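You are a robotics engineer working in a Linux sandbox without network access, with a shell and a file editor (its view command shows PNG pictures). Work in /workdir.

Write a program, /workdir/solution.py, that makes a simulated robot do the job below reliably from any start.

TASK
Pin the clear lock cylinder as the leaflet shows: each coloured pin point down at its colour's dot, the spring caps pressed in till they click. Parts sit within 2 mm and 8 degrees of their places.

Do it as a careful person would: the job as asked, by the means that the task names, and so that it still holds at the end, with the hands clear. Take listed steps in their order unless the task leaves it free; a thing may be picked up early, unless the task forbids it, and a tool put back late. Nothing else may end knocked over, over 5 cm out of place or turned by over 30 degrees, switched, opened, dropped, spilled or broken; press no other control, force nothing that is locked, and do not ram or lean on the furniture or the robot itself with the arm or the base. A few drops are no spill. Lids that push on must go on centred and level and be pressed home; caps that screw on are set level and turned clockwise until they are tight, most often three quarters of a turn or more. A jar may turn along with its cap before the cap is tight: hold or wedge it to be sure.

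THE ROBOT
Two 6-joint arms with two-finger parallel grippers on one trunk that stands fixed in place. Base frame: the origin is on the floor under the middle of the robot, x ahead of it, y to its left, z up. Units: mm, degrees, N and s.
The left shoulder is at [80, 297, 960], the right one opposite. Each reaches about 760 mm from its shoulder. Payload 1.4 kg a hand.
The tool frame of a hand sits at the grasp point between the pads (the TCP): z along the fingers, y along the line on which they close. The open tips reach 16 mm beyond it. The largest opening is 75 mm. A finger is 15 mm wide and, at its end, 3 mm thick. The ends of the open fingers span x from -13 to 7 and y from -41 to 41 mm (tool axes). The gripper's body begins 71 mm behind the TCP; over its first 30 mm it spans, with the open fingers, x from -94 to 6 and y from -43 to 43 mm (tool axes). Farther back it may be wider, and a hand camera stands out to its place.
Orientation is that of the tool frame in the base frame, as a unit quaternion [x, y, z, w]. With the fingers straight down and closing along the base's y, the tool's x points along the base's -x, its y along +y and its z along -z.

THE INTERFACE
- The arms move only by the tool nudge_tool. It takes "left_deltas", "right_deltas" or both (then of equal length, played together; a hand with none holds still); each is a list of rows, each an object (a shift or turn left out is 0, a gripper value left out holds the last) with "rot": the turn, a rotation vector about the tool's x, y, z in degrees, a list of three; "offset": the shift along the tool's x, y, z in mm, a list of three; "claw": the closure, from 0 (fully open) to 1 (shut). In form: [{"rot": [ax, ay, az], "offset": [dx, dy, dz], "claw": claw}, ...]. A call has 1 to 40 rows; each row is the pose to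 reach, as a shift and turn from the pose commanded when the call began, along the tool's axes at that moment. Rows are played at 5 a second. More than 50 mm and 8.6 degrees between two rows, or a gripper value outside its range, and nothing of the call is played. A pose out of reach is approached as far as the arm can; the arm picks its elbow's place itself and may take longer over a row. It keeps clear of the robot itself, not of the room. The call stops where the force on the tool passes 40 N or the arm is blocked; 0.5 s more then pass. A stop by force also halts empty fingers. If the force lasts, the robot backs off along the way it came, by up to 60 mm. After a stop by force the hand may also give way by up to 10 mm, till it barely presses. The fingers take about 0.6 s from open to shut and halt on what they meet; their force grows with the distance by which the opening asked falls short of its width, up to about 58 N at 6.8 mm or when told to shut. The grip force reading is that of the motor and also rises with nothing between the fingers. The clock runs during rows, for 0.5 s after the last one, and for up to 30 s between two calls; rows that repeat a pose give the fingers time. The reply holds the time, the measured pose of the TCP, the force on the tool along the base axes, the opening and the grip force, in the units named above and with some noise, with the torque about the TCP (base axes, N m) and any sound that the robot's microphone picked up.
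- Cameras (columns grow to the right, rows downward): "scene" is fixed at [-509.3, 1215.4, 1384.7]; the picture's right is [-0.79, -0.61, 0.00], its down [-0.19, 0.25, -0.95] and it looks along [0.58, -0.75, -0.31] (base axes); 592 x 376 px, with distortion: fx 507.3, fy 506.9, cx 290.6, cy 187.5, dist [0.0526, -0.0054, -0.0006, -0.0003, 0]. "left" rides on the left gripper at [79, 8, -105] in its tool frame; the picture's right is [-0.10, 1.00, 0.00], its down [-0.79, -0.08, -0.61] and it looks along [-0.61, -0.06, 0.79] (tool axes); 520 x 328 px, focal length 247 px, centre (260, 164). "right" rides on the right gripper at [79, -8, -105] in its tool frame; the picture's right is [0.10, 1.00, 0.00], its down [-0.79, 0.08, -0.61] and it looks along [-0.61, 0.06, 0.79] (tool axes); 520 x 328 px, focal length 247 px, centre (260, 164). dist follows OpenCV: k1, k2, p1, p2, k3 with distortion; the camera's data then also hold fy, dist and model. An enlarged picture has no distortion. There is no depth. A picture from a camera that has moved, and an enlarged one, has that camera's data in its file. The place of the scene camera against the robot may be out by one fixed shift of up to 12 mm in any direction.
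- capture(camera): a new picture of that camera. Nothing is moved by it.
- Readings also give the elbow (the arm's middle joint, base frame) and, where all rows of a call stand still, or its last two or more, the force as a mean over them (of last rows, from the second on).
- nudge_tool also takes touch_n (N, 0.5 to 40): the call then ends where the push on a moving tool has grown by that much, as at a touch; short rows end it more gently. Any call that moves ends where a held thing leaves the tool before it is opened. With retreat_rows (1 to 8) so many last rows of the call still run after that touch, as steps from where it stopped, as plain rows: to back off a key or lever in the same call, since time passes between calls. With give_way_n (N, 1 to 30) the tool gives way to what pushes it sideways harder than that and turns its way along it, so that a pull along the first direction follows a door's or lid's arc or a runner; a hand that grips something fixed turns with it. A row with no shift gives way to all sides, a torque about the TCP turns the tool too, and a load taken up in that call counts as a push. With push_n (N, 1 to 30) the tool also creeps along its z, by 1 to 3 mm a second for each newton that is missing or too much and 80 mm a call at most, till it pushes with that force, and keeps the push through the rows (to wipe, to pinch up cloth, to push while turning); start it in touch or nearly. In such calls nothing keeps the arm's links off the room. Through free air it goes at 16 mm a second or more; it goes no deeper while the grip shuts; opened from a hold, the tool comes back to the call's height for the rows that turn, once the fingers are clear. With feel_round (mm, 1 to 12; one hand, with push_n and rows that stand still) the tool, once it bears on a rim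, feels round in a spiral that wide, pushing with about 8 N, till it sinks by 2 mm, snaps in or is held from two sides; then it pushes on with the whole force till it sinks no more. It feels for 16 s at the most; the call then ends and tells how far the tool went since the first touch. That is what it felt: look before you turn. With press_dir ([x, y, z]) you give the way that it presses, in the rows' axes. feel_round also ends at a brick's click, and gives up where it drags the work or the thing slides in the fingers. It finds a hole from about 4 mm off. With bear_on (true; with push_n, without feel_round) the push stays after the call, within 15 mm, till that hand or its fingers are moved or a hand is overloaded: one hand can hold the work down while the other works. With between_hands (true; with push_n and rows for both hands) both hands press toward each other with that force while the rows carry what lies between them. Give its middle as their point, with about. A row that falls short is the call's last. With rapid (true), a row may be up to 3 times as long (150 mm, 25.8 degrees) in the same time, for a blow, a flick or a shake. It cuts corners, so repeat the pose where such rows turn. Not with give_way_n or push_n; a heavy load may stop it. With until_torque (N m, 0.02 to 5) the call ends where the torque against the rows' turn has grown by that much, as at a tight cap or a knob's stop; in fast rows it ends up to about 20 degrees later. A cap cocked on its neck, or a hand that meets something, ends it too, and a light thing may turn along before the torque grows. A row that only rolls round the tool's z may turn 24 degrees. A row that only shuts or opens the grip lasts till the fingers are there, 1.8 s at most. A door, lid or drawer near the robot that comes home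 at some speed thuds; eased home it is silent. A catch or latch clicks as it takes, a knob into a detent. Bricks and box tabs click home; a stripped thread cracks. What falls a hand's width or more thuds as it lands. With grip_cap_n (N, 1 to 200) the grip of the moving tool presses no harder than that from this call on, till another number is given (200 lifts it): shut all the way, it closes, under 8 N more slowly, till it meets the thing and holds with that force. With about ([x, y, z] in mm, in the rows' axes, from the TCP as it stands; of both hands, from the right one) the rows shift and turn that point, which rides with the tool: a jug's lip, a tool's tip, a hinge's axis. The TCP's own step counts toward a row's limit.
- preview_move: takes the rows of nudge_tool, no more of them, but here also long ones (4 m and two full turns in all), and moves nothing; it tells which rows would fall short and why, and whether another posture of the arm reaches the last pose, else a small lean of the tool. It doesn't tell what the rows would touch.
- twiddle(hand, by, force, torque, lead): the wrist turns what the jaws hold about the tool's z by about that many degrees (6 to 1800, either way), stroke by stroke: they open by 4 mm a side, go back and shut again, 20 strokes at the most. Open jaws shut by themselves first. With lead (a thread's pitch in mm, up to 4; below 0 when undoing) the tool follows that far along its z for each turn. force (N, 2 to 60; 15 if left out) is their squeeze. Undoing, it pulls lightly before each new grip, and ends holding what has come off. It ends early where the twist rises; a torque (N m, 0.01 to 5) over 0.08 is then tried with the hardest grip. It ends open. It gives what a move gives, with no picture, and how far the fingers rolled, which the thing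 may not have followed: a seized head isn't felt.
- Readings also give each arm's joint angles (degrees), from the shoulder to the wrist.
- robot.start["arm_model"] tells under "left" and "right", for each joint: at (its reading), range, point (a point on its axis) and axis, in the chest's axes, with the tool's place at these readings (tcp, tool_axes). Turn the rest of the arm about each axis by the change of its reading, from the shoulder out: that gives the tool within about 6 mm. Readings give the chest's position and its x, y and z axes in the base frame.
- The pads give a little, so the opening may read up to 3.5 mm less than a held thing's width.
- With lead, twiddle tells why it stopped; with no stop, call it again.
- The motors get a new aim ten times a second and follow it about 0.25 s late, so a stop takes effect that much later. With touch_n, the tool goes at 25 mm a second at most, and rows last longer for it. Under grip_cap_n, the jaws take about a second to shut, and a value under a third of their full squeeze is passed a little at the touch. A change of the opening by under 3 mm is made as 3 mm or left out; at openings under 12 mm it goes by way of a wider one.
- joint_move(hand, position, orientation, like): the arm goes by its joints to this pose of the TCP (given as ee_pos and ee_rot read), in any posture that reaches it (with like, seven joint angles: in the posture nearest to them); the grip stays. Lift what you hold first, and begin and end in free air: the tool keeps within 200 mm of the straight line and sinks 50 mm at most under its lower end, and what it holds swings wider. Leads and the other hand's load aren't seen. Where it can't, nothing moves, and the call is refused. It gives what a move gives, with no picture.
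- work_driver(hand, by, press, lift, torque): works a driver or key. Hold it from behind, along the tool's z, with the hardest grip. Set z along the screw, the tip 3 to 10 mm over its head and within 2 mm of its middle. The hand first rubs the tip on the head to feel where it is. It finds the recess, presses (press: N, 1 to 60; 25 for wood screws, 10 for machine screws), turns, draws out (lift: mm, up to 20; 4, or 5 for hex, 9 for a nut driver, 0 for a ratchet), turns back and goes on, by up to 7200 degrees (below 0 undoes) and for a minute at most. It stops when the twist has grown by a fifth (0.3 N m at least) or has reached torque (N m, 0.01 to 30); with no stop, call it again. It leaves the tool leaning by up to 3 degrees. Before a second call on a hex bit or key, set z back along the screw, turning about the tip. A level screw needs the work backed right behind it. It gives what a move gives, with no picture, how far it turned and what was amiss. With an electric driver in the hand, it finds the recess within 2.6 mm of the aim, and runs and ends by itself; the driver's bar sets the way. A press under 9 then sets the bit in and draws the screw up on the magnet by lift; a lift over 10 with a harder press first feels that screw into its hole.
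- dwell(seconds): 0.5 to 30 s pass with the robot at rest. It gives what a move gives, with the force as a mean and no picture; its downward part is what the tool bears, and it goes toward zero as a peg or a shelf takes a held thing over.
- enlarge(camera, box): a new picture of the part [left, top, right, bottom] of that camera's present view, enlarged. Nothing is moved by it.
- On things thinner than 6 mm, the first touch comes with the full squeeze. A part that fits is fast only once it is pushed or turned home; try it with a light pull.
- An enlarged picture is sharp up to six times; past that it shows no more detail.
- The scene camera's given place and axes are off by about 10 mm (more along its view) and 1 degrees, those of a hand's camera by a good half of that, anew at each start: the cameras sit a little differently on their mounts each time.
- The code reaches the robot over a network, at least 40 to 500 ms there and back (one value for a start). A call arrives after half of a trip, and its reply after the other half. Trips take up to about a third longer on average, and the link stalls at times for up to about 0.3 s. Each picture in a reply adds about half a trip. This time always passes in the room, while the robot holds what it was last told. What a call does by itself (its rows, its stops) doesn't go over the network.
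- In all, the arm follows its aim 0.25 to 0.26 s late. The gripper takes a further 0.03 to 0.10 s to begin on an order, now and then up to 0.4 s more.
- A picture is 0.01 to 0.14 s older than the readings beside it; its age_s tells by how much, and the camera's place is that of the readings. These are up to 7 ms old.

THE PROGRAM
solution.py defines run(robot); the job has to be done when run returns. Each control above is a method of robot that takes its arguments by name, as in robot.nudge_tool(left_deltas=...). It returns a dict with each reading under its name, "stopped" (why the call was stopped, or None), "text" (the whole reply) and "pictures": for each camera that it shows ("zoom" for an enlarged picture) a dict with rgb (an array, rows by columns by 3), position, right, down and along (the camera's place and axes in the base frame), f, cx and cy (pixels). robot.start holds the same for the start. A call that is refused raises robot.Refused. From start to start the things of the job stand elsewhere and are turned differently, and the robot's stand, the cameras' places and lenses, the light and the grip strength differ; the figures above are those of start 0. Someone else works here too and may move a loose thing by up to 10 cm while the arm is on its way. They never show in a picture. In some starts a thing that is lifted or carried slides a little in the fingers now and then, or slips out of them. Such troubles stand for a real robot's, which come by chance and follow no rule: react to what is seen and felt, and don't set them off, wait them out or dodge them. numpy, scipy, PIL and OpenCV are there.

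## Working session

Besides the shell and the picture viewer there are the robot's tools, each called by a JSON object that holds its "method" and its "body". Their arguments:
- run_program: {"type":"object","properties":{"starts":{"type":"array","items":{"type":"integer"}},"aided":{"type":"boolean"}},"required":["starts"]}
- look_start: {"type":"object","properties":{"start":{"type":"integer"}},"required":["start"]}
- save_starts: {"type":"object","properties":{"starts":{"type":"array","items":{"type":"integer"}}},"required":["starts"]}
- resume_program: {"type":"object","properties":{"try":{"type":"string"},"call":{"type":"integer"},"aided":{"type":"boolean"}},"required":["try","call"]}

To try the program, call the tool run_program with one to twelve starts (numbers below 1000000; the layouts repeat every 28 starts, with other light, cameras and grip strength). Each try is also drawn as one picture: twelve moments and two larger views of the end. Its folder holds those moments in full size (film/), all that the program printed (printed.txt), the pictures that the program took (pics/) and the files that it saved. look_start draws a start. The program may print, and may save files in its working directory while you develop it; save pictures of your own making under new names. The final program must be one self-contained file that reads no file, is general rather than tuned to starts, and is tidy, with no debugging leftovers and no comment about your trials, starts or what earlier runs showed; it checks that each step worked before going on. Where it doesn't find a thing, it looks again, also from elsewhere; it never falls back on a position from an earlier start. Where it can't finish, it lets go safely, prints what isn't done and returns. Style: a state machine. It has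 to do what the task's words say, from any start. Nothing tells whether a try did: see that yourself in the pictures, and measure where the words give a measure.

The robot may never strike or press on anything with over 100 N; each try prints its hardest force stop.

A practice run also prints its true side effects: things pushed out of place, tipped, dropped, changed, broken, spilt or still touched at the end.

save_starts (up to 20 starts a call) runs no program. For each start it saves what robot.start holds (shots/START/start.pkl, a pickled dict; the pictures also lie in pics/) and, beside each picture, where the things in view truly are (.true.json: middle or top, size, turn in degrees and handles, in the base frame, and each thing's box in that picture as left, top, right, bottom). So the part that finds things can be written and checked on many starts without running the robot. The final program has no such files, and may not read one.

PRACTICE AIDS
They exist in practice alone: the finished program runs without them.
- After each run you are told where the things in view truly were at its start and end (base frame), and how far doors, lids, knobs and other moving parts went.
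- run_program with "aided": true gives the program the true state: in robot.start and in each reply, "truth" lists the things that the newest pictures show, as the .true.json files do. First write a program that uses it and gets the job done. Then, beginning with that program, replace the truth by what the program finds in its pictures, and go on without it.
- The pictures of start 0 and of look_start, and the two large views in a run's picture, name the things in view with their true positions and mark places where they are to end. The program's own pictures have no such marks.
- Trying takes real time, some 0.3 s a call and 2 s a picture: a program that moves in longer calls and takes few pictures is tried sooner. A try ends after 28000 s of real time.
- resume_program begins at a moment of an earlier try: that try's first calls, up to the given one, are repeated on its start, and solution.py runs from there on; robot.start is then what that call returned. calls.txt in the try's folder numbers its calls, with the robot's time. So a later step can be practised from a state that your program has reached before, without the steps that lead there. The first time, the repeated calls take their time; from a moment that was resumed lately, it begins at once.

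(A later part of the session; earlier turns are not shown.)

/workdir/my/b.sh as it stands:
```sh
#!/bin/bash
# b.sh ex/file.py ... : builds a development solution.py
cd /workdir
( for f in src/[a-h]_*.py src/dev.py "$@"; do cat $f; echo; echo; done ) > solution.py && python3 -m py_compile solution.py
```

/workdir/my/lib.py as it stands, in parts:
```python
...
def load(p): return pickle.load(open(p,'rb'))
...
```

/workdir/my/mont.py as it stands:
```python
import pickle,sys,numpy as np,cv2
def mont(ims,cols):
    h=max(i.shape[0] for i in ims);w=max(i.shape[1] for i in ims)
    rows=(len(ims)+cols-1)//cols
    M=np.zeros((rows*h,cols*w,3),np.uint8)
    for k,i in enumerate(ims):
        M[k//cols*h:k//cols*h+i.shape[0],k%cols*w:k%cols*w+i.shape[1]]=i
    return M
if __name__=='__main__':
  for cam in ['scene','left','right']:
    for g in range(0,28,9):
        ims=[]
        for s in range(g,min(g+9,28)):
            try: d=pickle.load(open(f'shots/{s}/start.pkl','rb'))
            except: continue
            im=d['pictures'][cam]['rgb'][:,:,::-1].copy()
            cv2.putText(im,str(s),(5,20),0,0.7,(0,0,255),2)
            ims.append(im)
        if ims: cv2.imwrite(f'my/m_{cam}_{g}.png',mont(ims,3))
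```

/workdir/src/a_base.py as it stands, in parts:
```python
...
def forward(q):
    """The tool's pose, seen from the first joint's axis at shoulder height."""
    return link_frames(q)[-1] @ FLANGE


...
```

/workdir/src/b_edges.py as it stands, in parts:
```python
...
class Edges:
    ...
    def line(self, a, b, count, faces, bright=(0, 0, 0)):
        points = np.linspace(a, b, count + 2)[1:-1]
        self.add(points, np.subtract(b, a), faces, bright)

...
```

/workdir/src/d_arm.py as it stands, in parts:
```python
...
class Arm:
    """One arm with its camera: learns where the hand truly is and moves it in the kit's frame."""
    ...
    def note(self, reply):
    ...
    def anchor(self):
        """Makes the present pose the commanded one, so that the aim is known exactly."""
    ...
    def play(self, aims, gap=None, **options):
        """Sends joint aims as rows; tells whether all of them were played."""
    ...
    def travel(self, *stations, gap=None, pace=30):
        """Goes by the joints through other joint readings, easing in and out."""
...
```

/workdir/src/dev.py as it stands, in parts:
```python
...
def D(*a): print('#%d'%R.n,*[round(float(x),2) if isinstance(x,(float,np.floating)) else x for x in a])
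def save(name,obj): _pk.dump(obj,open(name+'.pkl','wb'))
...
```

View /workdir/my/a.png

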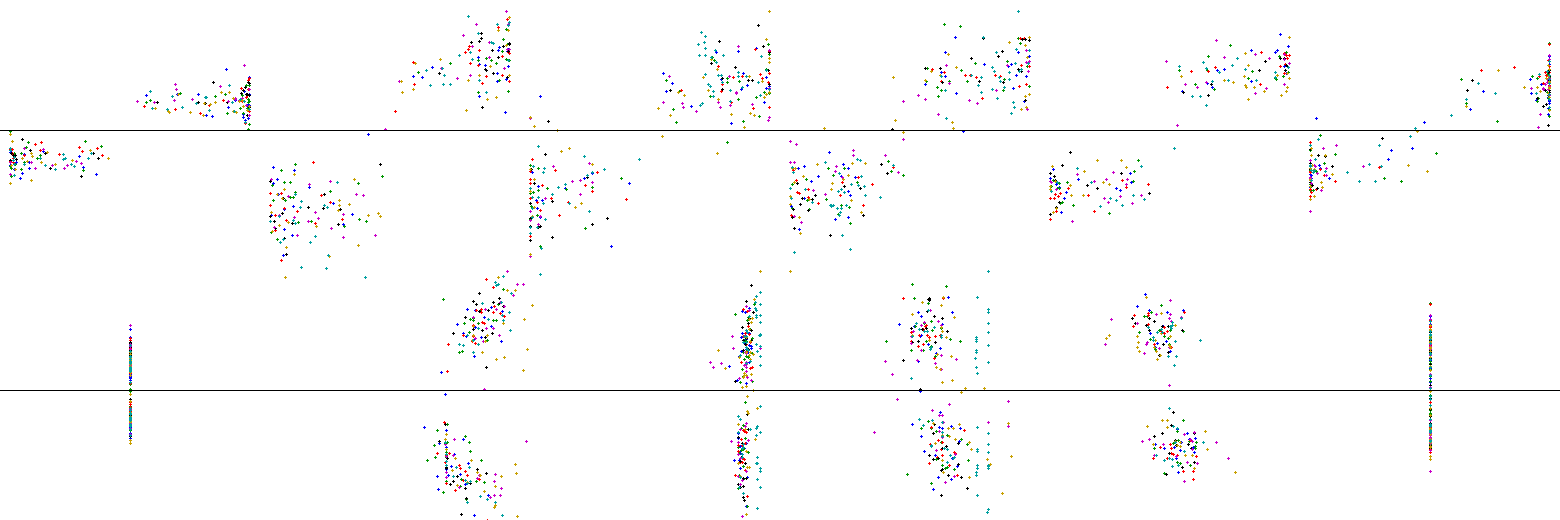

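```bash
cd /workdir && cat > ex/e3.py <<'EOF'
@dev
def run(robot):
    arms=[Arm(robot,'left'),Arm(robot,'right')];O=[]
    for a in arms:
        a.anchor();q=np.array([20*a.side,50,60,40,15,-60.]);a.travel(q,gap=0);o=[]
        for s,n in ((1,22),(-1,26)):
            for i in range(n):
                d=s*np.array([.06,.12,.1,.12,.1,.1]);a.play([a.aim+d/2,a.aim+d]);o.append((a.aim,a.q))
        for s,n in ((1,8),(-1,8)):
            for i in range(n):
                d=s*np.array([.06,.12,.1,.12,.1,.1])*4;a.play([a.aim+d/2,a.aim+d]);o.append((a.aim,a.q))
        O.append(np.array(o))
    save('O',O)
EOF
my/b.sh ex/e3.py
```

```text
(no output)
```

{"method": "run_program", "body": {"starts": [20,5], "aided": true}}

```text
start 20: the program ran to its end; ended at 171 s after 132 calls; force stops 0; side effects: none; picture: runs/014_start20/film.png
truly, at the start (base frame, mm): cylinder core middle [495.0, -304.0, 780.0], turned -90.0 degrees; giant key middle [682.0, -281.0, 780.0], turned -90.0 degrees; green key pin middle [442.0, 73.0, 763.0], turned 161.0 degrees; driver pin middle [578.0, 166.0, 761.0], turned -173.0 degrees; purple key pin middle [540.0, 85.0, 768.0], turned -90.0 degrees; driver pin middle [591.0, 135.0, 757.0], turned -92.0 degrees; orange key pin middle [538.0, 287.0, 754.0], turned 27.0 degrees; driver pin middle [593.0, 100.0, 761.0], turned 133.0 degrees; red key pin middle [476.0, 271.0, 750.0], turned 102.0 degrees; driver pin middle [632.0, 161.0, 761.0], turned 92.0 degrees; yellow key pin middle [444.0, 135.0, 762.0], turned -165.0 degrees; driver pin middle [683.0, 140.0, 761.0], turned -90.0 degrees; blue key pin middle [540.0, 140.0, 766.0], turned -90.0 degrees; driver pin middle [673.0, 112.0, 761.0], turned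 -103.0 degrees; spring cap middle [431.0, 3.0, 747.0], turned 160.0 degrees; spring cap middle [478.0, -24.0, 771.0], turned -90.0 degrees
truly, at the end (base frame, mm): cylinder core middle [495.0, -304.0, 780.0], turned -90.0 degrees; giant key middle [682.0, -281.0, 780.0], turned -90.0 degrees; green key pin middle [442.0, 73.0, 763.0], turned 161.0 degrees; driver pin middle [578.0, 166.0, 761.0], turned -173.0 degrees; purple key pin middle [540.0, 85.0, 768.0], turned -90.0 degrees; driver pin middle [591.0, 135.0, 757.0], turned -92.0 degrees; orange key pin middle [538.0, 287.0, 754.0], turned 27.0 degrees; driver pin middle [593.0, 100.0, 761.0], turned 133.0 degrees; red key pin middle [476.0, 271.0, 750.0], turned 102.0 degrees; driver pin middle [632.0, 161.0, 761.0], turned 92.0 degrees; yellow key pin middle [444.0, 135.0, 762.0], turned -165.0 degrees; driver pin middle [683.0, 140.0, 761.0], turned -90.0 degrees; blue key pin middle [540.0, 140.0, 766.0], turned -90.0 degrees; driver pin middle [673.0, 112.0, 761.0], turned -103.0 degrees; spring cap middle [431.0, 3.0, 747.0], turned 160.0 degrees; spring cap middle [478.0, -24.0, 771.0], turned -90.0 degrees

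start 5: the program ran to its end; ended at 144 s after 132 calls; force stops 0; side effects: none; picture: runs/014_start5/film.png
truly, at the start (base frame, mm): cylinder core middle [481.0, -244.0, 777.0], turned 125.0 degrees; giant key middle [582.0, -181.0, 780.0], turned -90.0 degrees; green key pin middle [343.0, 168.0, 763.0], turned -137.0 degrees; driver pin middle [479.0, 350.0, 746.0], turned -180.0 degrees; purple key pin middle [464.0, 172.0, 768.0], turned 35.0 degrees; driver pin middle [487.0, 254.0, 761.0], turned 81.0 degrees; orange key pin middle [440.0, 295.0, 765.0], turned -90.0 degrees; driver pin middle [529.0, 162.0, 761.0], turned -46.0 degrees; red key pin middle [382.0, 295.0, 760.0], turned -90.0 degrees; driver pin middle [633.0, 284.0, 761.0], turned 2.0 degrees; yellow key pin middle [332.0, 202.0, 751.0], turned 97.0 degrees; driver pin middle [546.0, 201.0, 761.0], turned -80.0 degrees; blue key pin middle [444.0, 221.0, 766.0], turned -65.0 degrees; driver pin middle [583.0, 185.0, 761.0], turned -90.0 degrees; spring cap middle [399.0, 149.0, 758.0], turned 87.0 degrees; spring cap middle [378.0, 76.0, 771.0], turned -90.0 degrees
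truly, at the end (base frame, mm): cylinder core middle [481.0, -244.0, 777.0], turned 125.0 degrees; giant key middle [582.0, -181.0, 780.0], turned -90.0 degrees; green key pin middle [343.0, 168.0, 763.0], turned -137.0 degrees; driver pin middle [479.0, 350.0, 746.0], turned -180.0 degrees; purple key pin middle [464.0, 172.0, 768.0], turned 35.0 degrees; driver pin middle [487.0, 254.0, 761.0], turned 81.0 degrees; orange key pin middle [440.0, 295.0, 765.0], turned -90.0 degrees; driver pin middle [529.0, 162.0, 761.0], turned -46.0 degrees; red key pin middle [382.0, 295.0, 760.0], turned -90.0 degrees; driver pin middle [633.0, 284.0, 761.0], turned 2.0 degrees; yellow key pin middle [332.0, 202.0, 751.0], turned 97.0 degrees; driver pin middle [546.0, 201.0, 761.0], turned -80.0 degrees; blue key pin middle [444.0, 221.0, 766.0], turned -65.0 degrees; driver pin middle [583.0, 185.0, 761.0], turned -90.0 degrees; spring cap middle [399.0, 149.0, 758.0], turned 87.0 degrees; spring cap middle [378.0, 76.0, 771.0], turned -90.0 degrees
```

```bash
cd /workdir && cat > my/t.py <<'EOF'
exec(open('/workdir/my/lib.py').read())
O=load('runs/014_start20/O.pkl')+load('runs/014_start5/O.pkl')
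im=np.full((640,1560,3),255,np.uint8)
for j in range(6):
  x0,y0=520*(j%3),160+320*(j//3)
  for k in (-1,-.5,0,.5,1): cv2.line(im,(x0,int(y0-k*120)),(x0+510,int(y0-k*120)),(220,220,220))
  for i,o in enumerate(O):
    off=o[:,0,j]-o[:,1,j];P=np.c_[x0+np.arange(len(o))*8,y0-off*120].astype(np.int32);cv2.polylines(im,[P],False,[(255,0,0),(0,150,0),(0,0,255),(0,0,0)][i],1,cv2.LINE_AA)
cv2.imwrite('my/a.png',im)
EOF
python3 my/t.py
```

```text
(no output)
```

View /workdir/my/a.png

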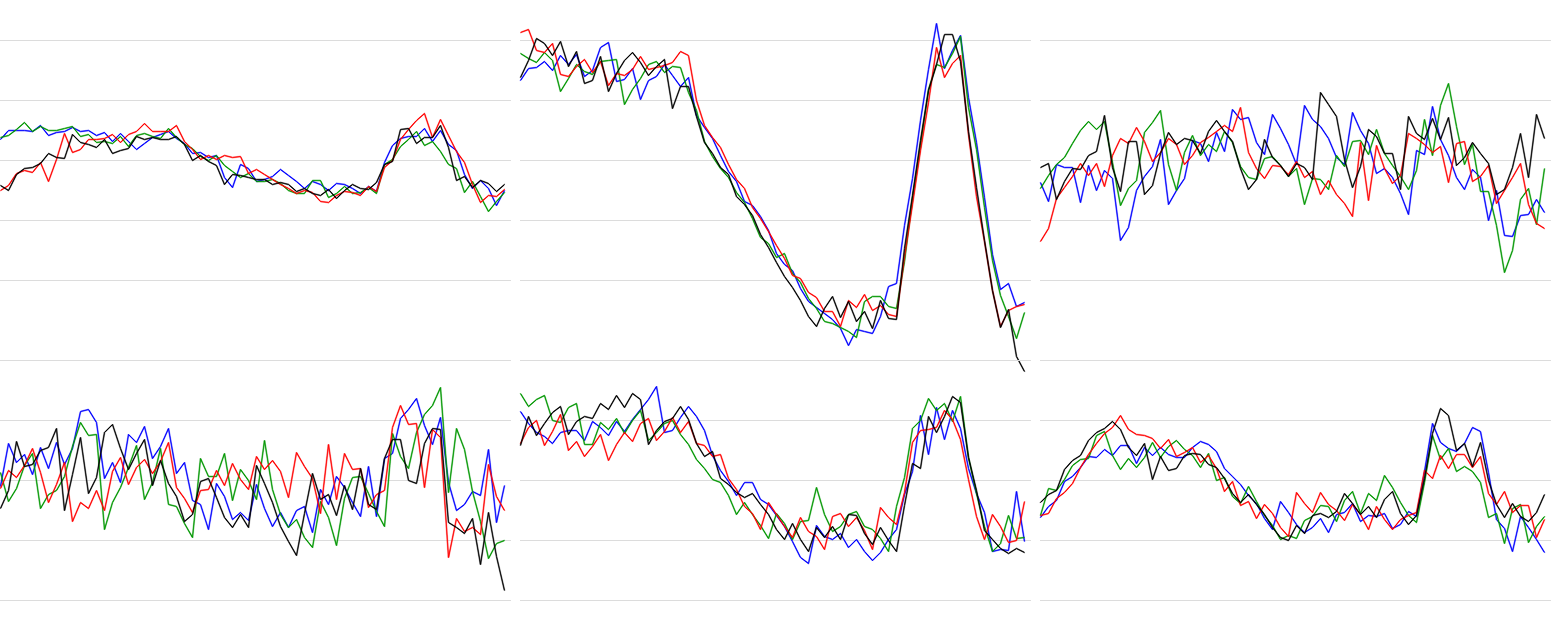

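```bash
cd /workdir && cat > ex/e3.py <<'EOF'
@dev
def run(robot):
    a=Arm(robot,'left')
    a.anchor();q=np.array([20*a.side,50,60,40,15,-60.]);a.travel(q,gap=0)
    def p(t): D(t,a.aim-q,a.q-q,a.reply['left_joint angles'],a.reply['left_ft_force'])
    def dw(n=1):
        for i in range(n): a.note(robot.dwell(seconds=.5));p('dwell')
    p('go');dw(3)
    for i in range(4): a.play([a.aim]);p('still')
    for i in range(5):
        d=np.array([0,0,.1,0,0,0]);a.play([a.aim+d/2,a.aim+d]);p('j3')
    for i in range(5):
        d=np.array([0,.12,0,0,0,0]);a.play([a.aim+d/2,a.aim+d]);p('j2')
    dw()
    for i in range(5):
        d=np.array([.06,.12,.1,.12,.1,.1]);a.play([a.aim+d/2,a.aim+d]);p('all');dw()
EOF
my/b.sh ex/e3.py
```

```text
(no output)
```

{"method": "run_program", "body": {"starts": [20], "aided": true}}

```text
start 20: the program ran to its end; ended at 41 s after 30 calls; force stops 0; side effects: none; picture: runs/015_start20/film.png
truly, at the start (base frame, mm): cylinder core middle [495.0, -304.0, 780.0], turned -90.0 degrees; giant key middle [682.0, -281.0, 780.0], turned -90.0 degrees; green key pin middle [442.0, 73.0, 763.0], turned 161.0 degrees; driver pin middle [578.0, 166.0, 761.0], turned -173.0 degrees; purple key pin middle [540.0, 85.0, 768.0], turned -90.0 degrees; driver pin middle [591.0, 135.0, 757.0], turned -92.0 degrees; orange key pin middle [538.0, 287.0, 754.0], turned 27.0 degrees; driver pin middle [593.0, 100.0, 761.0], turned 133.0 degrees; red key pin middle [476.0, 271.0, 750.0], turned 102.0 degrees; driver pin middle [632.0, 161.0, 761.0], turned 92.0 degrees; yellow key pin middle [444.0, 135.0, 762.0], turned -165.0 degrees; driver pin middle [683.0, 140.0, 761.0], turned -90.0 degrees; blue key pin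 middle [540.0, 140.0, 766.0], turned -90.0 degrees; driver pin middle [673.0, 112.0, 761.0], turned -103.0 degrees; spring cap middle [431.0, 3.0, 747.0], turned 160.0 degrees; spring cap middle [478.0, -24.0, 771.0], turned -90.0 degrees
truly, at the end (base frame, mm): cylinder core middle [495.0, -304.0, 780.0], turned -90.0 degrees; giant key middle [682.0, -281.0, 780.0], turned -90.0 degrees; green key pin middle [442.0, 73.0, 763.0], turned 161.0 degrees; driver pin middle [578.0, 166.0, 761.0], turned -173.0 degrees; purple key pin middle [540.0, 85.0, 768.0], turned -90.0 degrees; driver pin middle [591.0, 135.0, 757.0], turned -92.0 degrees; orange key pin middle [538.0, 287.0, 754.0], turned 27.0 degrees; driver pin middle [593.0, 100.0, 761.0], turned 133.0 degrees; red key pin middle [476.0, 271.0, 750.0], turned 102.0 degrees; driver pin middle [632.0, 161.0, 761.0], turned 92.0 degrees; yellow key pin middle [444.0, 135.0, 762.0], turned -165.0 degrees; driver pin middle [683.0, 140.0, 761.0], turned -90.0 degrees; blue key pin middle [540.0, 140.0, 766.0], turned -90.0 degrees; driver pin middle [673.0, 112.0, 761.0], turned -103.0 degrees; spring cap middle [431.0, 3.0, 747.0], turned 160.0 degrees; spring cap middle [478.0, -24.0, 771.0], turned -90.0 degrees
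```

```bash
cd /workdir && cat runs/015_start20/out.txt | sed 's/  */ /g'
```

```text
#2 go [ 0.25 0.85 -0.55 -0.65 0.5 -0.4 ] [-0.02 -0.22 0.12 -0.47 0.27 0.07] [-20.0, 49.8, 0.0, 60.1, 39.5, 105.3, 59.9] [0.2, 0.3, 0.1]
#3 dwell [ 0.25 0.85 -0.55 -0.65 0.5 -0.4 ] [-0.02 -0.19 0.13 -0.47 0.31 0.08] [-20.0, 49.8, 0.0, 60.1, 39.5, 105.3, 59.9] [-1.0, 0.1, 0.5]
#4 dwell [ 0.25 0.85 -0.55 -0.65 0.5 -0.4 ] [-0.01 -0.19 0.12 -0.47 0.31 0.08] [-20.0, 49.8, 0.0, 60.1, 39.5, 105.3, 59.9] [-0.7, -1.0, 0.1]
#5 dwell [ 0.25 0.85 -0.55 -0.65 0.5 -0.4 ] [-0.01 -0.18 0.13 -0.48 0.31 0.08] [-20.0, 49.8, 0.0, 60.1, 39.5, 105.3, 59.9] [-0.9, -0.4, 0.2]
#6 still [ 0.25 0.85 -0.55 -0.65 0.5 -0.4 ] [-0. -0.18 0.12 -0.48 0.31 0.08] [-20.0, 49.8, 0.0, 60.1, 39.5, 105.3, 59.9] [-1.5, -0.6, 0.6]
#7 still [ 0.25 0.85 -0.55 -0.65 0.5 -0.4 ] [-0. -0.17 0.12 -0.49 0.31 0.08] [-20.0, 49.8, 0.0, 60.1, 39.5, 105.3, 59.9] [-2.2, -0.6, 0.5]
#8 still [ 0.25 0.85 -0.55 -0.65 0.5 -0.4 ] [ 0.01 -0.17 0.12 -0.49 0.32 0.08] [-20.0, 49.8, 0.0, 60.1, 39.5, 105.3, 59.9] [-1.5, -0.6, 1.1]
#9 still [ 0.25 0.85 -0.55 -0.65 0.5 -0.4 ] [ 0.01 -0.13 0.07 -0.5 0.32 0.09] [-20.0, 49.9, 0.0, 60.1, 39.5, 105.3, 59.9] [0.2, -0.8, -0.1]
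#10 j3 [ 0.25 0.85 -0.45 -0.65 0.5 -0.4 ] [ 0.02 -0.13 0.07 -0.5 0.32 0.09] [-20.0, 49.9, 0.0, 60.1, 39.5, 105.3, 59.9] [-0.9, -0.6, -0.1]
#11 j3 [ 0.25 0.85 -0.35 -0.65 0.5 -0.4 ] [ 0.08 0.13 0.09 -0.81 0.26 0.06] [-20.1, 50.1, 0.0, 60.1, 39.2, 105.3, 59.9] [-3.6, -1.4, -1.0]
#12 j3 [ 0.25 0.85 -0.25 -0.65 0.5 -0.4 ] [ 0.09 0.11 0.06 -0.81 0.26 0.07] [-20.1, 50.1, 0.0, 60.1, 39.2, 105.3, 59.9] [0.6, 0.2, 0.2]
#13 j3 [ 0.25 0.85 -0.15 -0.65 0.5 -0.4 ] [ 0.1 0.12 0.07 -0.81 0.26 0.07] [-20.1, 50.1, 0.0, 60.1, 39.2, 105.3, 59.9] [-0.5, -0.8, -0.4]
#14 j3 [ 0.25 0.85 -0.05 -0.65 0.5 -0.4 ] [ 0.1 0.14 0.08 -0.82 0.26 0.07] [-20.1, 50.1, 0.0, 60.1, 39.2, 105.3, 59.9] [0.4, 0.0, 0.9]
#15 j2 [ 0.25 0.97 -0.05 -0.65 0.5 -0.4 ] [ 0.08 0.19 0.79 -1.01 0.28 0.07] [-20.1, 50.2, 0.0, 60.8, 39.0, 105.3, 59.9] [-4.6, -1.4, -1.0]
#16 j2 [ 0.25 1.09 -0.05 -0.65 0.5 -0.4 ] [ 0.12 0.15 0.84 -1.09 0.29 0.1 ] [-20.1, 50.1, 0.0, 60.8, 38.9, 105.3, 59.9] [-1.0, 0.0, 0.7]
#17 j2 [ 0.25 1.21 -0.05 -0.65 0.5 -0.4 ] [ 0.11 0.18 0.81 -1.09 0.29 0.09] [-20.1, 50.2, 0.0, 60.8, 38.9, 105.3, 59.9] [0.5, -0.2, 0.2]
#18 j2 [ 0.25 1.33 -0.05 -0.65 0.5 -0.4 ] [ 0.15 0.38 0.69 -1.1 0.28 0.1 ] [-20.1, 50.4, 0.0, 60.7, 38.9, 105.3, 59.9] [-1.8, -0.5, 0.3]
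#19 j2 [ 0.25 1.45 -0.05 -0.65 0.5 -0.4 ] [ 0.14 0.39 0.7 -1.06 0.3 0.07] [-20.1, 50.4, 0.0, 60.7, 38.9, 105.3, 59.9] [-1.8, -1.8, 0.6]
#20 dwell [ 0.25 1.45 -0.05 -0.65 0.5 -0.4 ] [ 0.15 0.4 0.7 -1.07 0.3 0.07] [-20.1, 50.4, 0.0, 60.7, 38.9, 105.3, 59.9] [-1.3, -0.3, 0.9]
#21 all [ 0.31 1.57 0.05 -0.53 0.6 -0.3 ] [ 0.18 0.72 0.4 -0.72 0.3 0.12] [-20.2, 50.7, 0.0, 60.4, 39.3, 105.3, 59.9] [-1.4, -0.8, 0.1]
#22 dwell [ 0.31 1.57 0.05 -0.53 0.6 -0.3 ] [ 0.19 0.73 0.4 -0.72 0.29 0.09] [-20.2, 50.7, 0.0, 60.4, 39.3, 105.3, 59.9] [-1.7, -0.5, 0.1]
#23 all [ 0.37 1.69 0.15 -0.41 0.7 -0.2 ] [ 0.2 0.97 0.3 -0.6 0.31 0.09] [-20.2, 51.0, 0.0, 60.3, 39.4, 105.3, 59.9] [-0.8, -1.6, -0.4]
#24 dwell [ 0.37 1.69 0.15 -0.41 0.7 -0.2 ] [ 0.21 0.99 0.3 -0.61 0.31 0.09] [-20.2, 51.0, 0.0, 60.3, 39.4, 105.3, 59.9] [-3.2, -1.3, -1.1]
#25 all [ 0.43 1.81 0.25 -0.29 0.8 -0.1 ] [ 0.23 1.05 0.28 -0.6 0.51 0.02] [-20.2, 51.0, 0.0, 60.3, 39.4, 105.5, 60.0] [-3.6, -1.4, -0.5]
#26 dwell [ 0.43 1.81 0.25 -0.29 0.8 -0.1 ] [ 0.27 1.02 0.27 -0.61 0.61 0.07] [-20.3, 51.0, 0.0, 60.3, 39.4, 105.6, 59.9] [0.1, -0.6, 0.4]
#27 all [ 0.49 1.93 0.35 -0.17 0.9 0. ] [ 0.31 1.47 0.06 -0.11 0.49 0.1 ] [-20.3, 51.5, 0.0, 60.1, 39.9, 105.5, 59.9] [-4.0, -1.1, -0.8]
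#28 dwell [ 0.49 1.93 0.35 -0.17 0.9 0. ] [ 0.32 1.43 0.06 -0.13 0.49 0.1 ] [-20.3, 51.4, 0.0, 60.1, 39.9, 105.5, 59.9] [-2.8, -1.3, -0.4]
#29 all [ 0.55 2.05 0.45 -0.05 1. 0.1 ] [ 0.31 1.46 0.06 -0.12 0.78 0.06] [-20.3, 51.5, 0.0, 60.1, 39.9, 105.8, 59.9] [0.0, 0.0, 0.7]
#30 dwell [ 0.55 2.05 0.45 -0.05 1. 0.1 ] [ 0.31 1.47 0.06 -0.12 0.78 0.06] [-20.3, 51.5, 0.0, 60.1, 39.9, 105.8, 59.9] [1.1, 0.2, 0.9]
calls 30 real 19 cpu 0
```

```bash
cd /workdir && cat > ex/e3.py <<'EOF'
@dev
def run(robot):
    a=Arm(robot,'left');O={}
    for style in 'ABCDEF':
      for s in (1,-1):
        a.anchor();q=np.array([20*a.side,50,60,40,15,-60.]);a.travel(q-4*s,gap=0);a.travel(q);o=[]
        for i in range(16):
            d=s*np.array([.06,.12,.1,.12,.1,.1]);t=a.aim+d
            if style=='A': a.play([t])
            if style=='B': a.play([t-s*a.friction*1.2,t])
            if style=='C': a.play([t]*4)
            if style=='E': a.play([t-d*k/5 for k in (4,3,2,1,0)])
            if style=='F': a.play([t],touch_n=30)
            if style=='D':
                h=a.shoulder@forward(t);a.aim=t
                a.note(robot.joint_move(hand='left',position=h[:3,3].tolist(),orientation=Rotation.from_matrix(h[:3,:3]).as_quat().tolist(),like=a.reply['left_joint angles']))
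            o.append((a.aim,a.q))
        o=np.array(o);off=(o[:,0]-o[:,1])[2:];O[style,s]=o;D(style,s,off.mean(0),off.std(0),R.t)
    save('O',O)
    print(robot.preview_move(left_deltas=[dict(offset=[0,0,.3])]))
EOF
my/b.sh ex/e3.py
```

```text
(no output)
```

{"method": "run_program", "body": {"starts": [20], "aided": true}}

```text
start 20: the program ran to its end; ended at 319 s after 229 calls; force stops 0; side effects: none; picture: runs/016_start20/film.png
truly, at the start (base frame, mm): cylinder core middle [495.0, -304.0, 780.0], turned -90.0 degrees; giant key middle [682.0, -281.0, 780.0], turned -90.0 degrees; green key pin middle [442.0, 73.0, 763.0], turned 161.0 degrees; driver pin middle [578.0, 166.0, 761.0], turned -173.0 degrees; purple key pin middle [540.0, 85.0, 768.0], turned -90.0 degrees; driver pin middle [591.0, 135.0, 757.0], turned -92.0 degrees; orange key pin middle [538.0, 287.0, 754.0], turned 27.0 degrees; driver pin middle [593.0, 100.0, 761.0], turned 133.0 degrees; red key pin middle [476.0, 271.0, 750.0], turned 102.0 degrees; driver pin middle [632.0, 161.0, 761.0], turned 92.0 degrees; yellow key pin middle [444.0, 135.0, 762.0], turned -165.0 degrees; driver pin middle [683.0, 140.0, 761.0], turned -90.0 degrees; blue key pin middle [540.0, 140.0, 766.0], turned -90.0 degrees; driver pin middle [673.0, 112.0, 761.0], turned -103.0 degrees; spring cap middle [431.0, 3.0, 747.0], turned 160.0 degrees; spring cap middle [478.0, -24.0, 771.0], turned -90.0 degrees
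truly, at the end (base frame, mm): cylinder core middle [495.0, -304.0, 780.0], turned -90.0 degrees; giant key middle [682.0, -281.0, 780.0], turned -90.0 degrees; green key pin middle [442.0, 73.0, 763.0], turned 161.0 degrees; driver pin middle [578.0, 166.0, 761.0], turned -173.0 degrees; purple key pin middle [540.0, 85.0, 768.0], turned -90.0 degrees; driver pin middle [591.0, 135.0, 757.0], turned -92.0 degrees; orange key pin middle [538.0, 287.0, 754.0], turned 27.0 degrees; driver pin middle [593.0, 100.0, 761.0], turned 133.0 degrees; red key pin middle [476.0, 271.0, 750.0], turned 102.0 degrees; driver pin middle [632.0, 161.0, 761.0], turned 92.0 degrees; yellow key pin middle [444.0, 135.0, 762.0], turned -165.0 degrees; driver pin middle [683.0, 140.0, 761.0], turned -90.0 degrees; blue key pin middle [540.0, 140.0, 766.0], turned -90.0 degrees; driver pin middle [673.0, 112.0, 761.0], turned -103.0 degrees; spring cap middle [431.0, 3.0, 747.0], turned 160.0 degrees; spring cap middle [478.0, -24.0, 771.0], turned -90.0 degrees
```

```bash
cd /workdir && cat runs/016_start20/out.txt | sed 's/  */ /g' | cut -c1-400
```

```text
#19 A 1 [ 0.21 0.91 -0.19 0.45 0.43 0.45] [0.04 0.1 0.18 0.17 0.15 0.08] 25.2
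#38 A -1 [-0.22 -1.2 0. -0.47 -0.37 -0.25] [0.04 0.12 0.17 0.14 0.08 0.09] 47.6
#57 B 1 [0.17 0.74 0.13 0.26 0.21 0.22] [0.04 0.18 0.34 0.23 0.1 0.08] 73.0
#76 B -1 [-0.22 -1.13 -0.15 -0.42 -0.2 -0.28] [0.07 0.1 0.22 0.2 0.09 0.08] 98.1
#95 C 1 [0.21 0.72 0.09 0.26 0.5 0.29] [0.04 0.11 0.13 0.19 0.12 0.06] 129.9
#114 C -1 [-0.21 -1.17 -0.11 -0.29 -0.43 -0.39] [0.05 0.11 0.16 0.11 0.17 0.09] 161.3
#133 D 1 [ 0.23 0.78 -0. 0.17 0.41 0.5 ] [0.04 0.11 0.11 0.14 0.14 0.04] 183.5
#152 D -1 [-0.23 -1.3 -0.13 -0.36 -0.43 -0.25] [0.04 0.13 0.14 0.24 0.11 0.08] 205.2
#171 E 1 [ 0.19 0.82 -0.07 0.23 0.47 0.41] [0.05 0.15 0.17 0.16 0.14 0.08] 240.0
#190 E -1 [-0.21 -1.21 0.16 -0.4 -0.37 -0.34] [0.05 0.09 0.18 0.15 0.19 0.08] 274.9
#209 F 1 [0.17 0.77 0.07 0.25 0.52 0.37] [0.06 0.12 0.21 0.13 0.12 0.05] 296.8
#228 F -1 [-0.18 -1.26 -0.03 -0.46 -0.49 -0.3 ] [0.04 0.13 0.24 0.13 0.14 0.08] 318.9
{'stopped': None, 'text': 'every row is in reach', 'every row is in reach': '', 'truth': [{'name': 'cylinder core', 'centre': [495.0, -304.0, 780.0], 'size': [146.0, 56.0, 56.0], 'yaw': -90.0, 'tilt': 0, 'foot_top_z': [752.0, 808.0]}, {'name': 'giant key', 'centre': [682.0, -281.0, 780.0], 'size': [199.0, 6.0, 53.0], 'yaw': -90.0, 'tilt': 0, 'foot_top_z': [753.0, 807.0]}, {'name': 'green key pin',
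calls 229 real 131 cpu 1
```

```bash
cd /workdir && ls -la . src ex my && wc -l src/*.py ex/*.py && cat src/a_base.py
```

```text
.:
total 100
drwxr-xr-x 10 agent agent  4096 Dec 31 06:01 .
drwxr-xr-x 22 root  root   4096 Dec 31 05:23 ..
drwxr-xr-x  2 agent agent  4096 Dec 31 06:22 __pycache__
drwxr-xr-x  2 agent agent  4096 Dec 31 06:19 ex
drwxr-xr-x  2 agent agent  4096 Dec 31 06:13 my
drwxr-xr-x  2 agent agent  4096 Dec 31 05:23 pics
drwxr-xr-x 23 agent agent  4096 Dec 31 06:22 runs
drwxr-xr-x 36 agent agent  4096 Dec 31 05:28 shots
-rw-r--r--  1 agent agent 57503 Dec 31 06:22 solution.py
drwxr-xr-x  2 agent agent  4096 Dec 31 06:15 src
drwxr-xr-x  3 agent agent  4096 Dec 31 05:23 start0

ex:
total 24
drwxr-xr-x  2 agent agent 4096 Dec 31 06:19 .
drwxr-xr-x 10 agent agent 4096 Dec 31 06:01 ..
-rw-r--r--  1 agent agent 3227 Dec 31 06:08 cal.py
-rw-r--r--  1 agent agent 2100 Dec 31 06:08 e1.py
-rw-r--r--  1 agent agent 2643 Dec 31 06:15 e2.py
-rw-r--r--  1 agent agent 1005 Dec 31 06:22 e3.py

my:
total 28252
drwxr-xr-x  2 agent agent    4096 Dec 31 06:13 .
drwxr-xr-x 10 agent agent    4096 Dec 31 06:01 ..
-rw-r--r--  1 agent agent    1473 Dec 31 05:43 G.pkl
-rw-r--r--  1 agent agent    1315 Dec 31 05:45 G4.pkl
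-rw-r--r--  1 agent agent   23196 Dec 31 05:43 T.pkl
-rw-r--r--  1 agent agent   23738 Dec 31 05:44 T3.pkl
-rw-r--r--  1 agent agent   23738 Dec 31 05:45 T4.pkl
-rw-r--r--  1 agent agent  264545 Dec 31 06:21 a.png
-rw-r--r--  1 agent agent 2906300 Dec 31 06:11 b.png
-rwxr-xr-x  1 agent agent     205 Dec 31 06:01 b.sh
-rw-r--r--  1 agent agent    8228 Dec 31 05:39 ba.py
-rw-r--r--  1 agent agent    2246 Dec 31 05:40 ba2.py
-rw-r--r--  1 agent agent    3419 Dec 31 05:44 ba3.py
-rw-r--r--  1 agent agent    2167 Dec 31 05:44 ba4.py
-rw-r--r--  1 agent agent    1395 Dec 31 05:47 ba5.py
-rw-r--r--  1 agent agent 1333457 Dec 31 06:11 c.png
-rw-r--r--  1 agent agent    2304 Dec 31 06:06 ff.py
-rw-r--r--  1 agent agent     558 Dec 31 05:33 jf.py
-rw-r--r--  1 agent agent    3765 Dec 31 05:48 kf.py
-rw-r--r--  1 agent agent    2418 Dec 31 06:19 lib.py
-rw-r--r--  1 agent agent     504 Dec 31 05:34 links.py
-rw-r--r--  1 agent agent     465 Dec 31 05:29 m.py
-rw-r--r--  1 agent agent 2191897 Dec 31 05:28 m_left_0.png
-rw-r--r--  1 agent agent 2104693 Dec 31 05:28 m_left_18.png
-rw-r--r--  1 agent agent  239551 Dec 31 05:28 m_left_27.png
-rw-r--r--  1 agent agent 2304667 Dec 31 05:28 m_left_9.png
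-rw-r--r--  1 agent agent 2357291 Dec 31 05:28 m_right_0.png
-rw-r--r--  1 agent agent 2155313 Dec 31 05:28 m_right_18.png
-rw-r--r--  1 agent agent  236093 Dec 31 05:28 m_right_27.png
-rw-r--r--  1 agent agent 2327992 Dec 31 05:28 m_right_9.png
-rw-r--r--  1 agent agent 3265214 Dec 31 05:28 m_scene_0.png
-rw-r--r--  1 agent agent 3338270 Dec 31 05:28 m_scene_18.png
-rw-r--r--  1 agent agent  350239 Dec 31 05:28 m_scene_27.png
-rw-r--r--  1 agent agent 3347660 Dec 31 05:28 m_scene_9.png
-rw-r--r--  1 agent agent     762 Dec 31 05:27 mont.py
-rw-r--r--  1 agent agent     899 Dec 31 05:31 reach.py
-rw-r--r--  1 agent agent     805 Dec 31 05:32 reach2.py
-rw-r--r--  1 agent agent    2011 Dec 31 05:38 rough.py
-rw-r--r--  1 agent agent     515 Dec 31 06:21 t.py
-rw-r--r--  1 agent agent     761 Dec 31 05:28 tab.py

src:
total 96
drwxr-xr-x  2 agent agent  4096 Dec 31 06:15 .
drwxr-xr-x 10 agent agent  4096 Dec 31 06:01 ..
-rw-r--r--  1 agent agent  6159 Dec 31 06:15 a_base.py
-rw-r--r--  1 agent agent 13689 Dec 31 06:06 b_edges.py
-rw-r--r--  1 agent agent  4353 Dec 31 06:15 c_room.py
-rw-r--r--  1 agent agent 16870 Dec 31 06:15 d_arm.py
-rw-r--r--  1 agent agent  2535 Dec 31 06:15 dev.py
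-rw-r--r--  1 agent agent  6221 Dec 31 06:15 e_parts.py
-rw-r--r--  1 agent agent  6655 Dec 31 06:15 g_plan.py
-rw-r--r--  1 agent agent  1445 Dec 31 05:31 kin0.py
-rw-r--r--  1 agent agent  1986 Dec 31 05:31 x0.py
-rw-r--r--  1 agent agent  4217 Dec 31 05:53 x1.py
  179 src/a_base.py
  303 src/b_edges.py
   90 src/c_room.py
  352 src/d_arm.py
   47 src/dev.py
  136 src/e_parts.py
  144 src/g_plan.py
   31 src/kin0.py
   40 src/x0.py
   82 src/x1.py
   53 ex/cal.py
   36 ex/e1.py
   36 ex/e2.py
   20 ex/e3.py
 1549 total
"""Pins the clear teaching lock cylinder: core, key, key pins, driver pins, spring caps.

All places are in the kit's frame: the origin lies on the bench under the middle of the
board, x points away from the robot, y to its left, z up (mm, degrees). Each hand finds
itself in that frame by fitting the kit's fixed edges to its camera's pictures.
"""
import collections
import functools
import itertools

import cv2
import numpy as np
from scipy.spatial.transform import Rotation

# ---------------------------------------------------------------- the kit

MAT_Z = 10.8
BOARD = (-160, 140, -300, 340)
BENCH_FRONT = -210
HOLDERS = [(x, y) for x in (-118, -60, 25, 83) for y in (185, 240, 295)]
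HOLDER_Z = 19
RACK = [(-122, 118 - 42 * k) for k in range(6)]
RACK_Z = 38
LOCK_X, LOCK_FRONT, LOCK_BACK, LOCK_TOP = -5, -25, 105, 129
BORE_Z, BORE_R = 59.6, 25.2
CHAMBERS = [85 - 18 * k for k in range(6)]
DOT_X, DOT_Z = -47, 23.2
CRADLE_X, KEY_X = -105, 82
PIN_LENGTH = dict(red=19, yellow=22, green=25, orange=28, blue=31, purple=34)


def block(x, y, half_x, half_y, top, foot=0):
    return (x - half_x, y - half_y, foot, x + half_x, y + half_y, top)


HOLDER_BLOCKS = [block(x, y, 12, 12, HOLDER_Z) for x, y in HOLDERS]
RACK_BLOCK = block(-122, 13, 12, 117, RACK_Z)
POSTS = ([block(CRADLE_X + s * 28.7, y, 3.1, 5, 39) for s in (-1, 1) for y in (-242, -145)]
         + [block(KEY_X + s * 6.3, y, 3, 4, 40) for s in (-1, 1) for y in (-214, -110)])
PLINTH = block(LOCK_X, 40, 50, 80, 23)
TOWER = block(LOCK_X, 40, 14, 65, LOCK_TOP)

# ---------------------------------------------------------------- geometry

EX, EY, EZ = np.eye(3)
inv = np.linalg.inv


def norm(v):
    return np.linalg.norm(v, axis=-1)


def unit(v):
    v = np.asarray(v, float)
    return v / np.maximum(norm(v)[..., None], 1e-9)


def turn(vector):
    return cv2.Rodrigues(np.radians(np.asarray(vector, float)))[0]


def turn_of(matrix):
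    return np.degrees(Rotation.from_matrix(matrix[:3, :3]).as_rotvec())


def pose(rotation=np.eye(3), at=(0, 0, 0)):
    frame = np.eye(4)
    frame[:3, :3], frame[:3, 3] = rotation, at
    return frame


def twist(six):
    return pose(turn(six[3:]), six[:3])


def shifted(frame, by):
    return pose(at=by) @ frame


def apply(frame, points):
    return np.asarray(points) @ frame[:3, :3].T + frame[:3, 3]


def swing(a, b):
    """The least rotation that takes direction a to direction b."""
    axis = np.cross(a, b)
    return turn(unit(axis) * np.degrees(np.arctan2(norm(axis), np.dot(a, b))))


def angle(a, b):
    return np.degrees(np.arccos(np.clip(np.dot(unit(a), unit(b)), -1, 1)))


def heading(v):
    return np.degrees(np.arctan2(v[1], v[0]))


def between(a, b, share):
    return pose(turn(share * turn_of(b[:3, :3] @ a[:3, :3].T)) @ a[:3, :3],
                a[:3, 3] + share * (b[:3, 3] - a[:3, 3]))


def attitude(azimuth, tilt=0, lean=0):
    """Tool axes: the camera faces the azimuth, the fingers tilt toward it and lean to its left."""
    return (turn([0, 0, azimuth]) @ turn([lean, 0, 0]) @ np.diag([-1., 1, -1])
            @ turn([0, -tilt, 0]))


def ground(point):
    on_board = BOARD[0] < point[0] < BOARD[1] and BOARD[2] < point[1] < BOARD[3]
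    return MAT_Z if on_board else 0.0


# ---------------------------------------------------------------- arm kinematics

JOINT_LOW = np.array([-140, -85, 21, -85, -84, -114.])
JOINT_HIGH = np.array([140, 114, 170, 85, 84, 114.])
JOINT_AXIS = (2, 1, 1, 1, 2, 0)
JOINT_ZERO = (0, 0, 90, 0, 0, 0)
LINKS = ((0, 0, 0), (20, 0, 0), (0, 0, 264), (245, 0, 60), (74, 0, 0), (0, 0, 0))
FLANGE = pose(turn([0, 90, 0]), (166.3, 0, -44))
LINK_MASS = np.array([0, 1.47, .98, .47, .4, .7])
LINK_MIDDLE = ((0, 0, 0), (0, 0, 130), (120, 0, 55), (60, 0, 50), (35, 0, 0), (80, 0, 0))


def link_frames(q):
    frame, frames = np.eye(4), []
    for value, axis, zero, link in zip(q, JOINT_AXIS, JOINT_ZERO, LINKS):
        frame = frame @ pose(turn(np.eye(3)[axis] * (value - zero)), link)
        frames.append(frame)
    return np.array(frames)


def forward(q):
    """The tool's pose, seen from the first joint's axis at shoulder height."""
    return link_frames(q)[-1] @ FLANGE


def inverse(tool):
    """Joint angles for one tool pose or a stack of them; NaN where out of reach."""
    flange = tool @ inv(FLANGE)
    wrist, axes = flange[..., :3, 3], flange[..., :3, :3]
    first = np.arctan2(wrist[..., 1], wrist[..., 0])
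    cos, sin = np.cos(first)[..., None], np.sin(first)[..., None]
    out = cos * axes[..., 0, :] + sin * axes[..., 1, :]
    side = cos * axes[..., 1, :] - sin * axes[..., 0, :]
    pitch = np.arctan2(-axes[..., 2, 0], out[..., 0])
    reach = norm(wrist[..., :2]) - LINKS[1][0] - LINKS[4][0] * np.cos(pitch)
    rise = wrist[..., 2] + LINKS[4][0] * np.sin(pitch)
    upper, fore = norm(LINKS[2]), norm(LINKS[3])
    with np.errstate(invalid='ignore'):
        bend = np.arccos((reach**2 + rise**2 - upper**2 - fore**2) / (2 * upper * fore))
    second = np.arctan2(reach, rise) - np.arctan2(fore * np.sin(bend), upper + fore * np.cos(bend))
    third = bend + np.arctan2(LINKS[3][2], LINKS[3][0])
    return np.degrees(np.stack([first, second, third, pitch - second - third + np.pi / 2,
                                np.arcsin(np.clip(side[..., 0], -1, 1)),
                                np.arctan2(-side[..., 2], side[..., 1])], -1))


def joint_room(q):
    """Degrees left to the nearest joint limit; negative where the pose can't be had."""
    return np.nan_to_num(np.minimum(q - JOINT_LOW, JOINT_HIGH - q), nan=-99).min(-1)


def gravity_torque(q):
    frames = link_frames(q)
    middles = np.array([apply(f, m) for f, m in zip(frames, LINK_MIDDLE)])
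    return np.array([np.cross(LINK_MASS[i:] @ (middles[i:] - f[:3, 3]), -9.81e-3 * EZ)
                     @ f[:3, JOINT_AXIS[i]] for i, f in enumerate(frames)])


def jacobian(q, point=(0, 0, 0)):
    """Shift of a tool point and turn of the tool for one degree of each joint."""
    frames = link_frames(q)
    axes = frames[np.arange(6), :3, JOINT_AXIS]
    levers = apply(frames[-1] @ FLANGE, point) - frames[:, :3, 3]
    return np.vstack([np.radians(np.cross(axes, levers)).T, axes.T])
```

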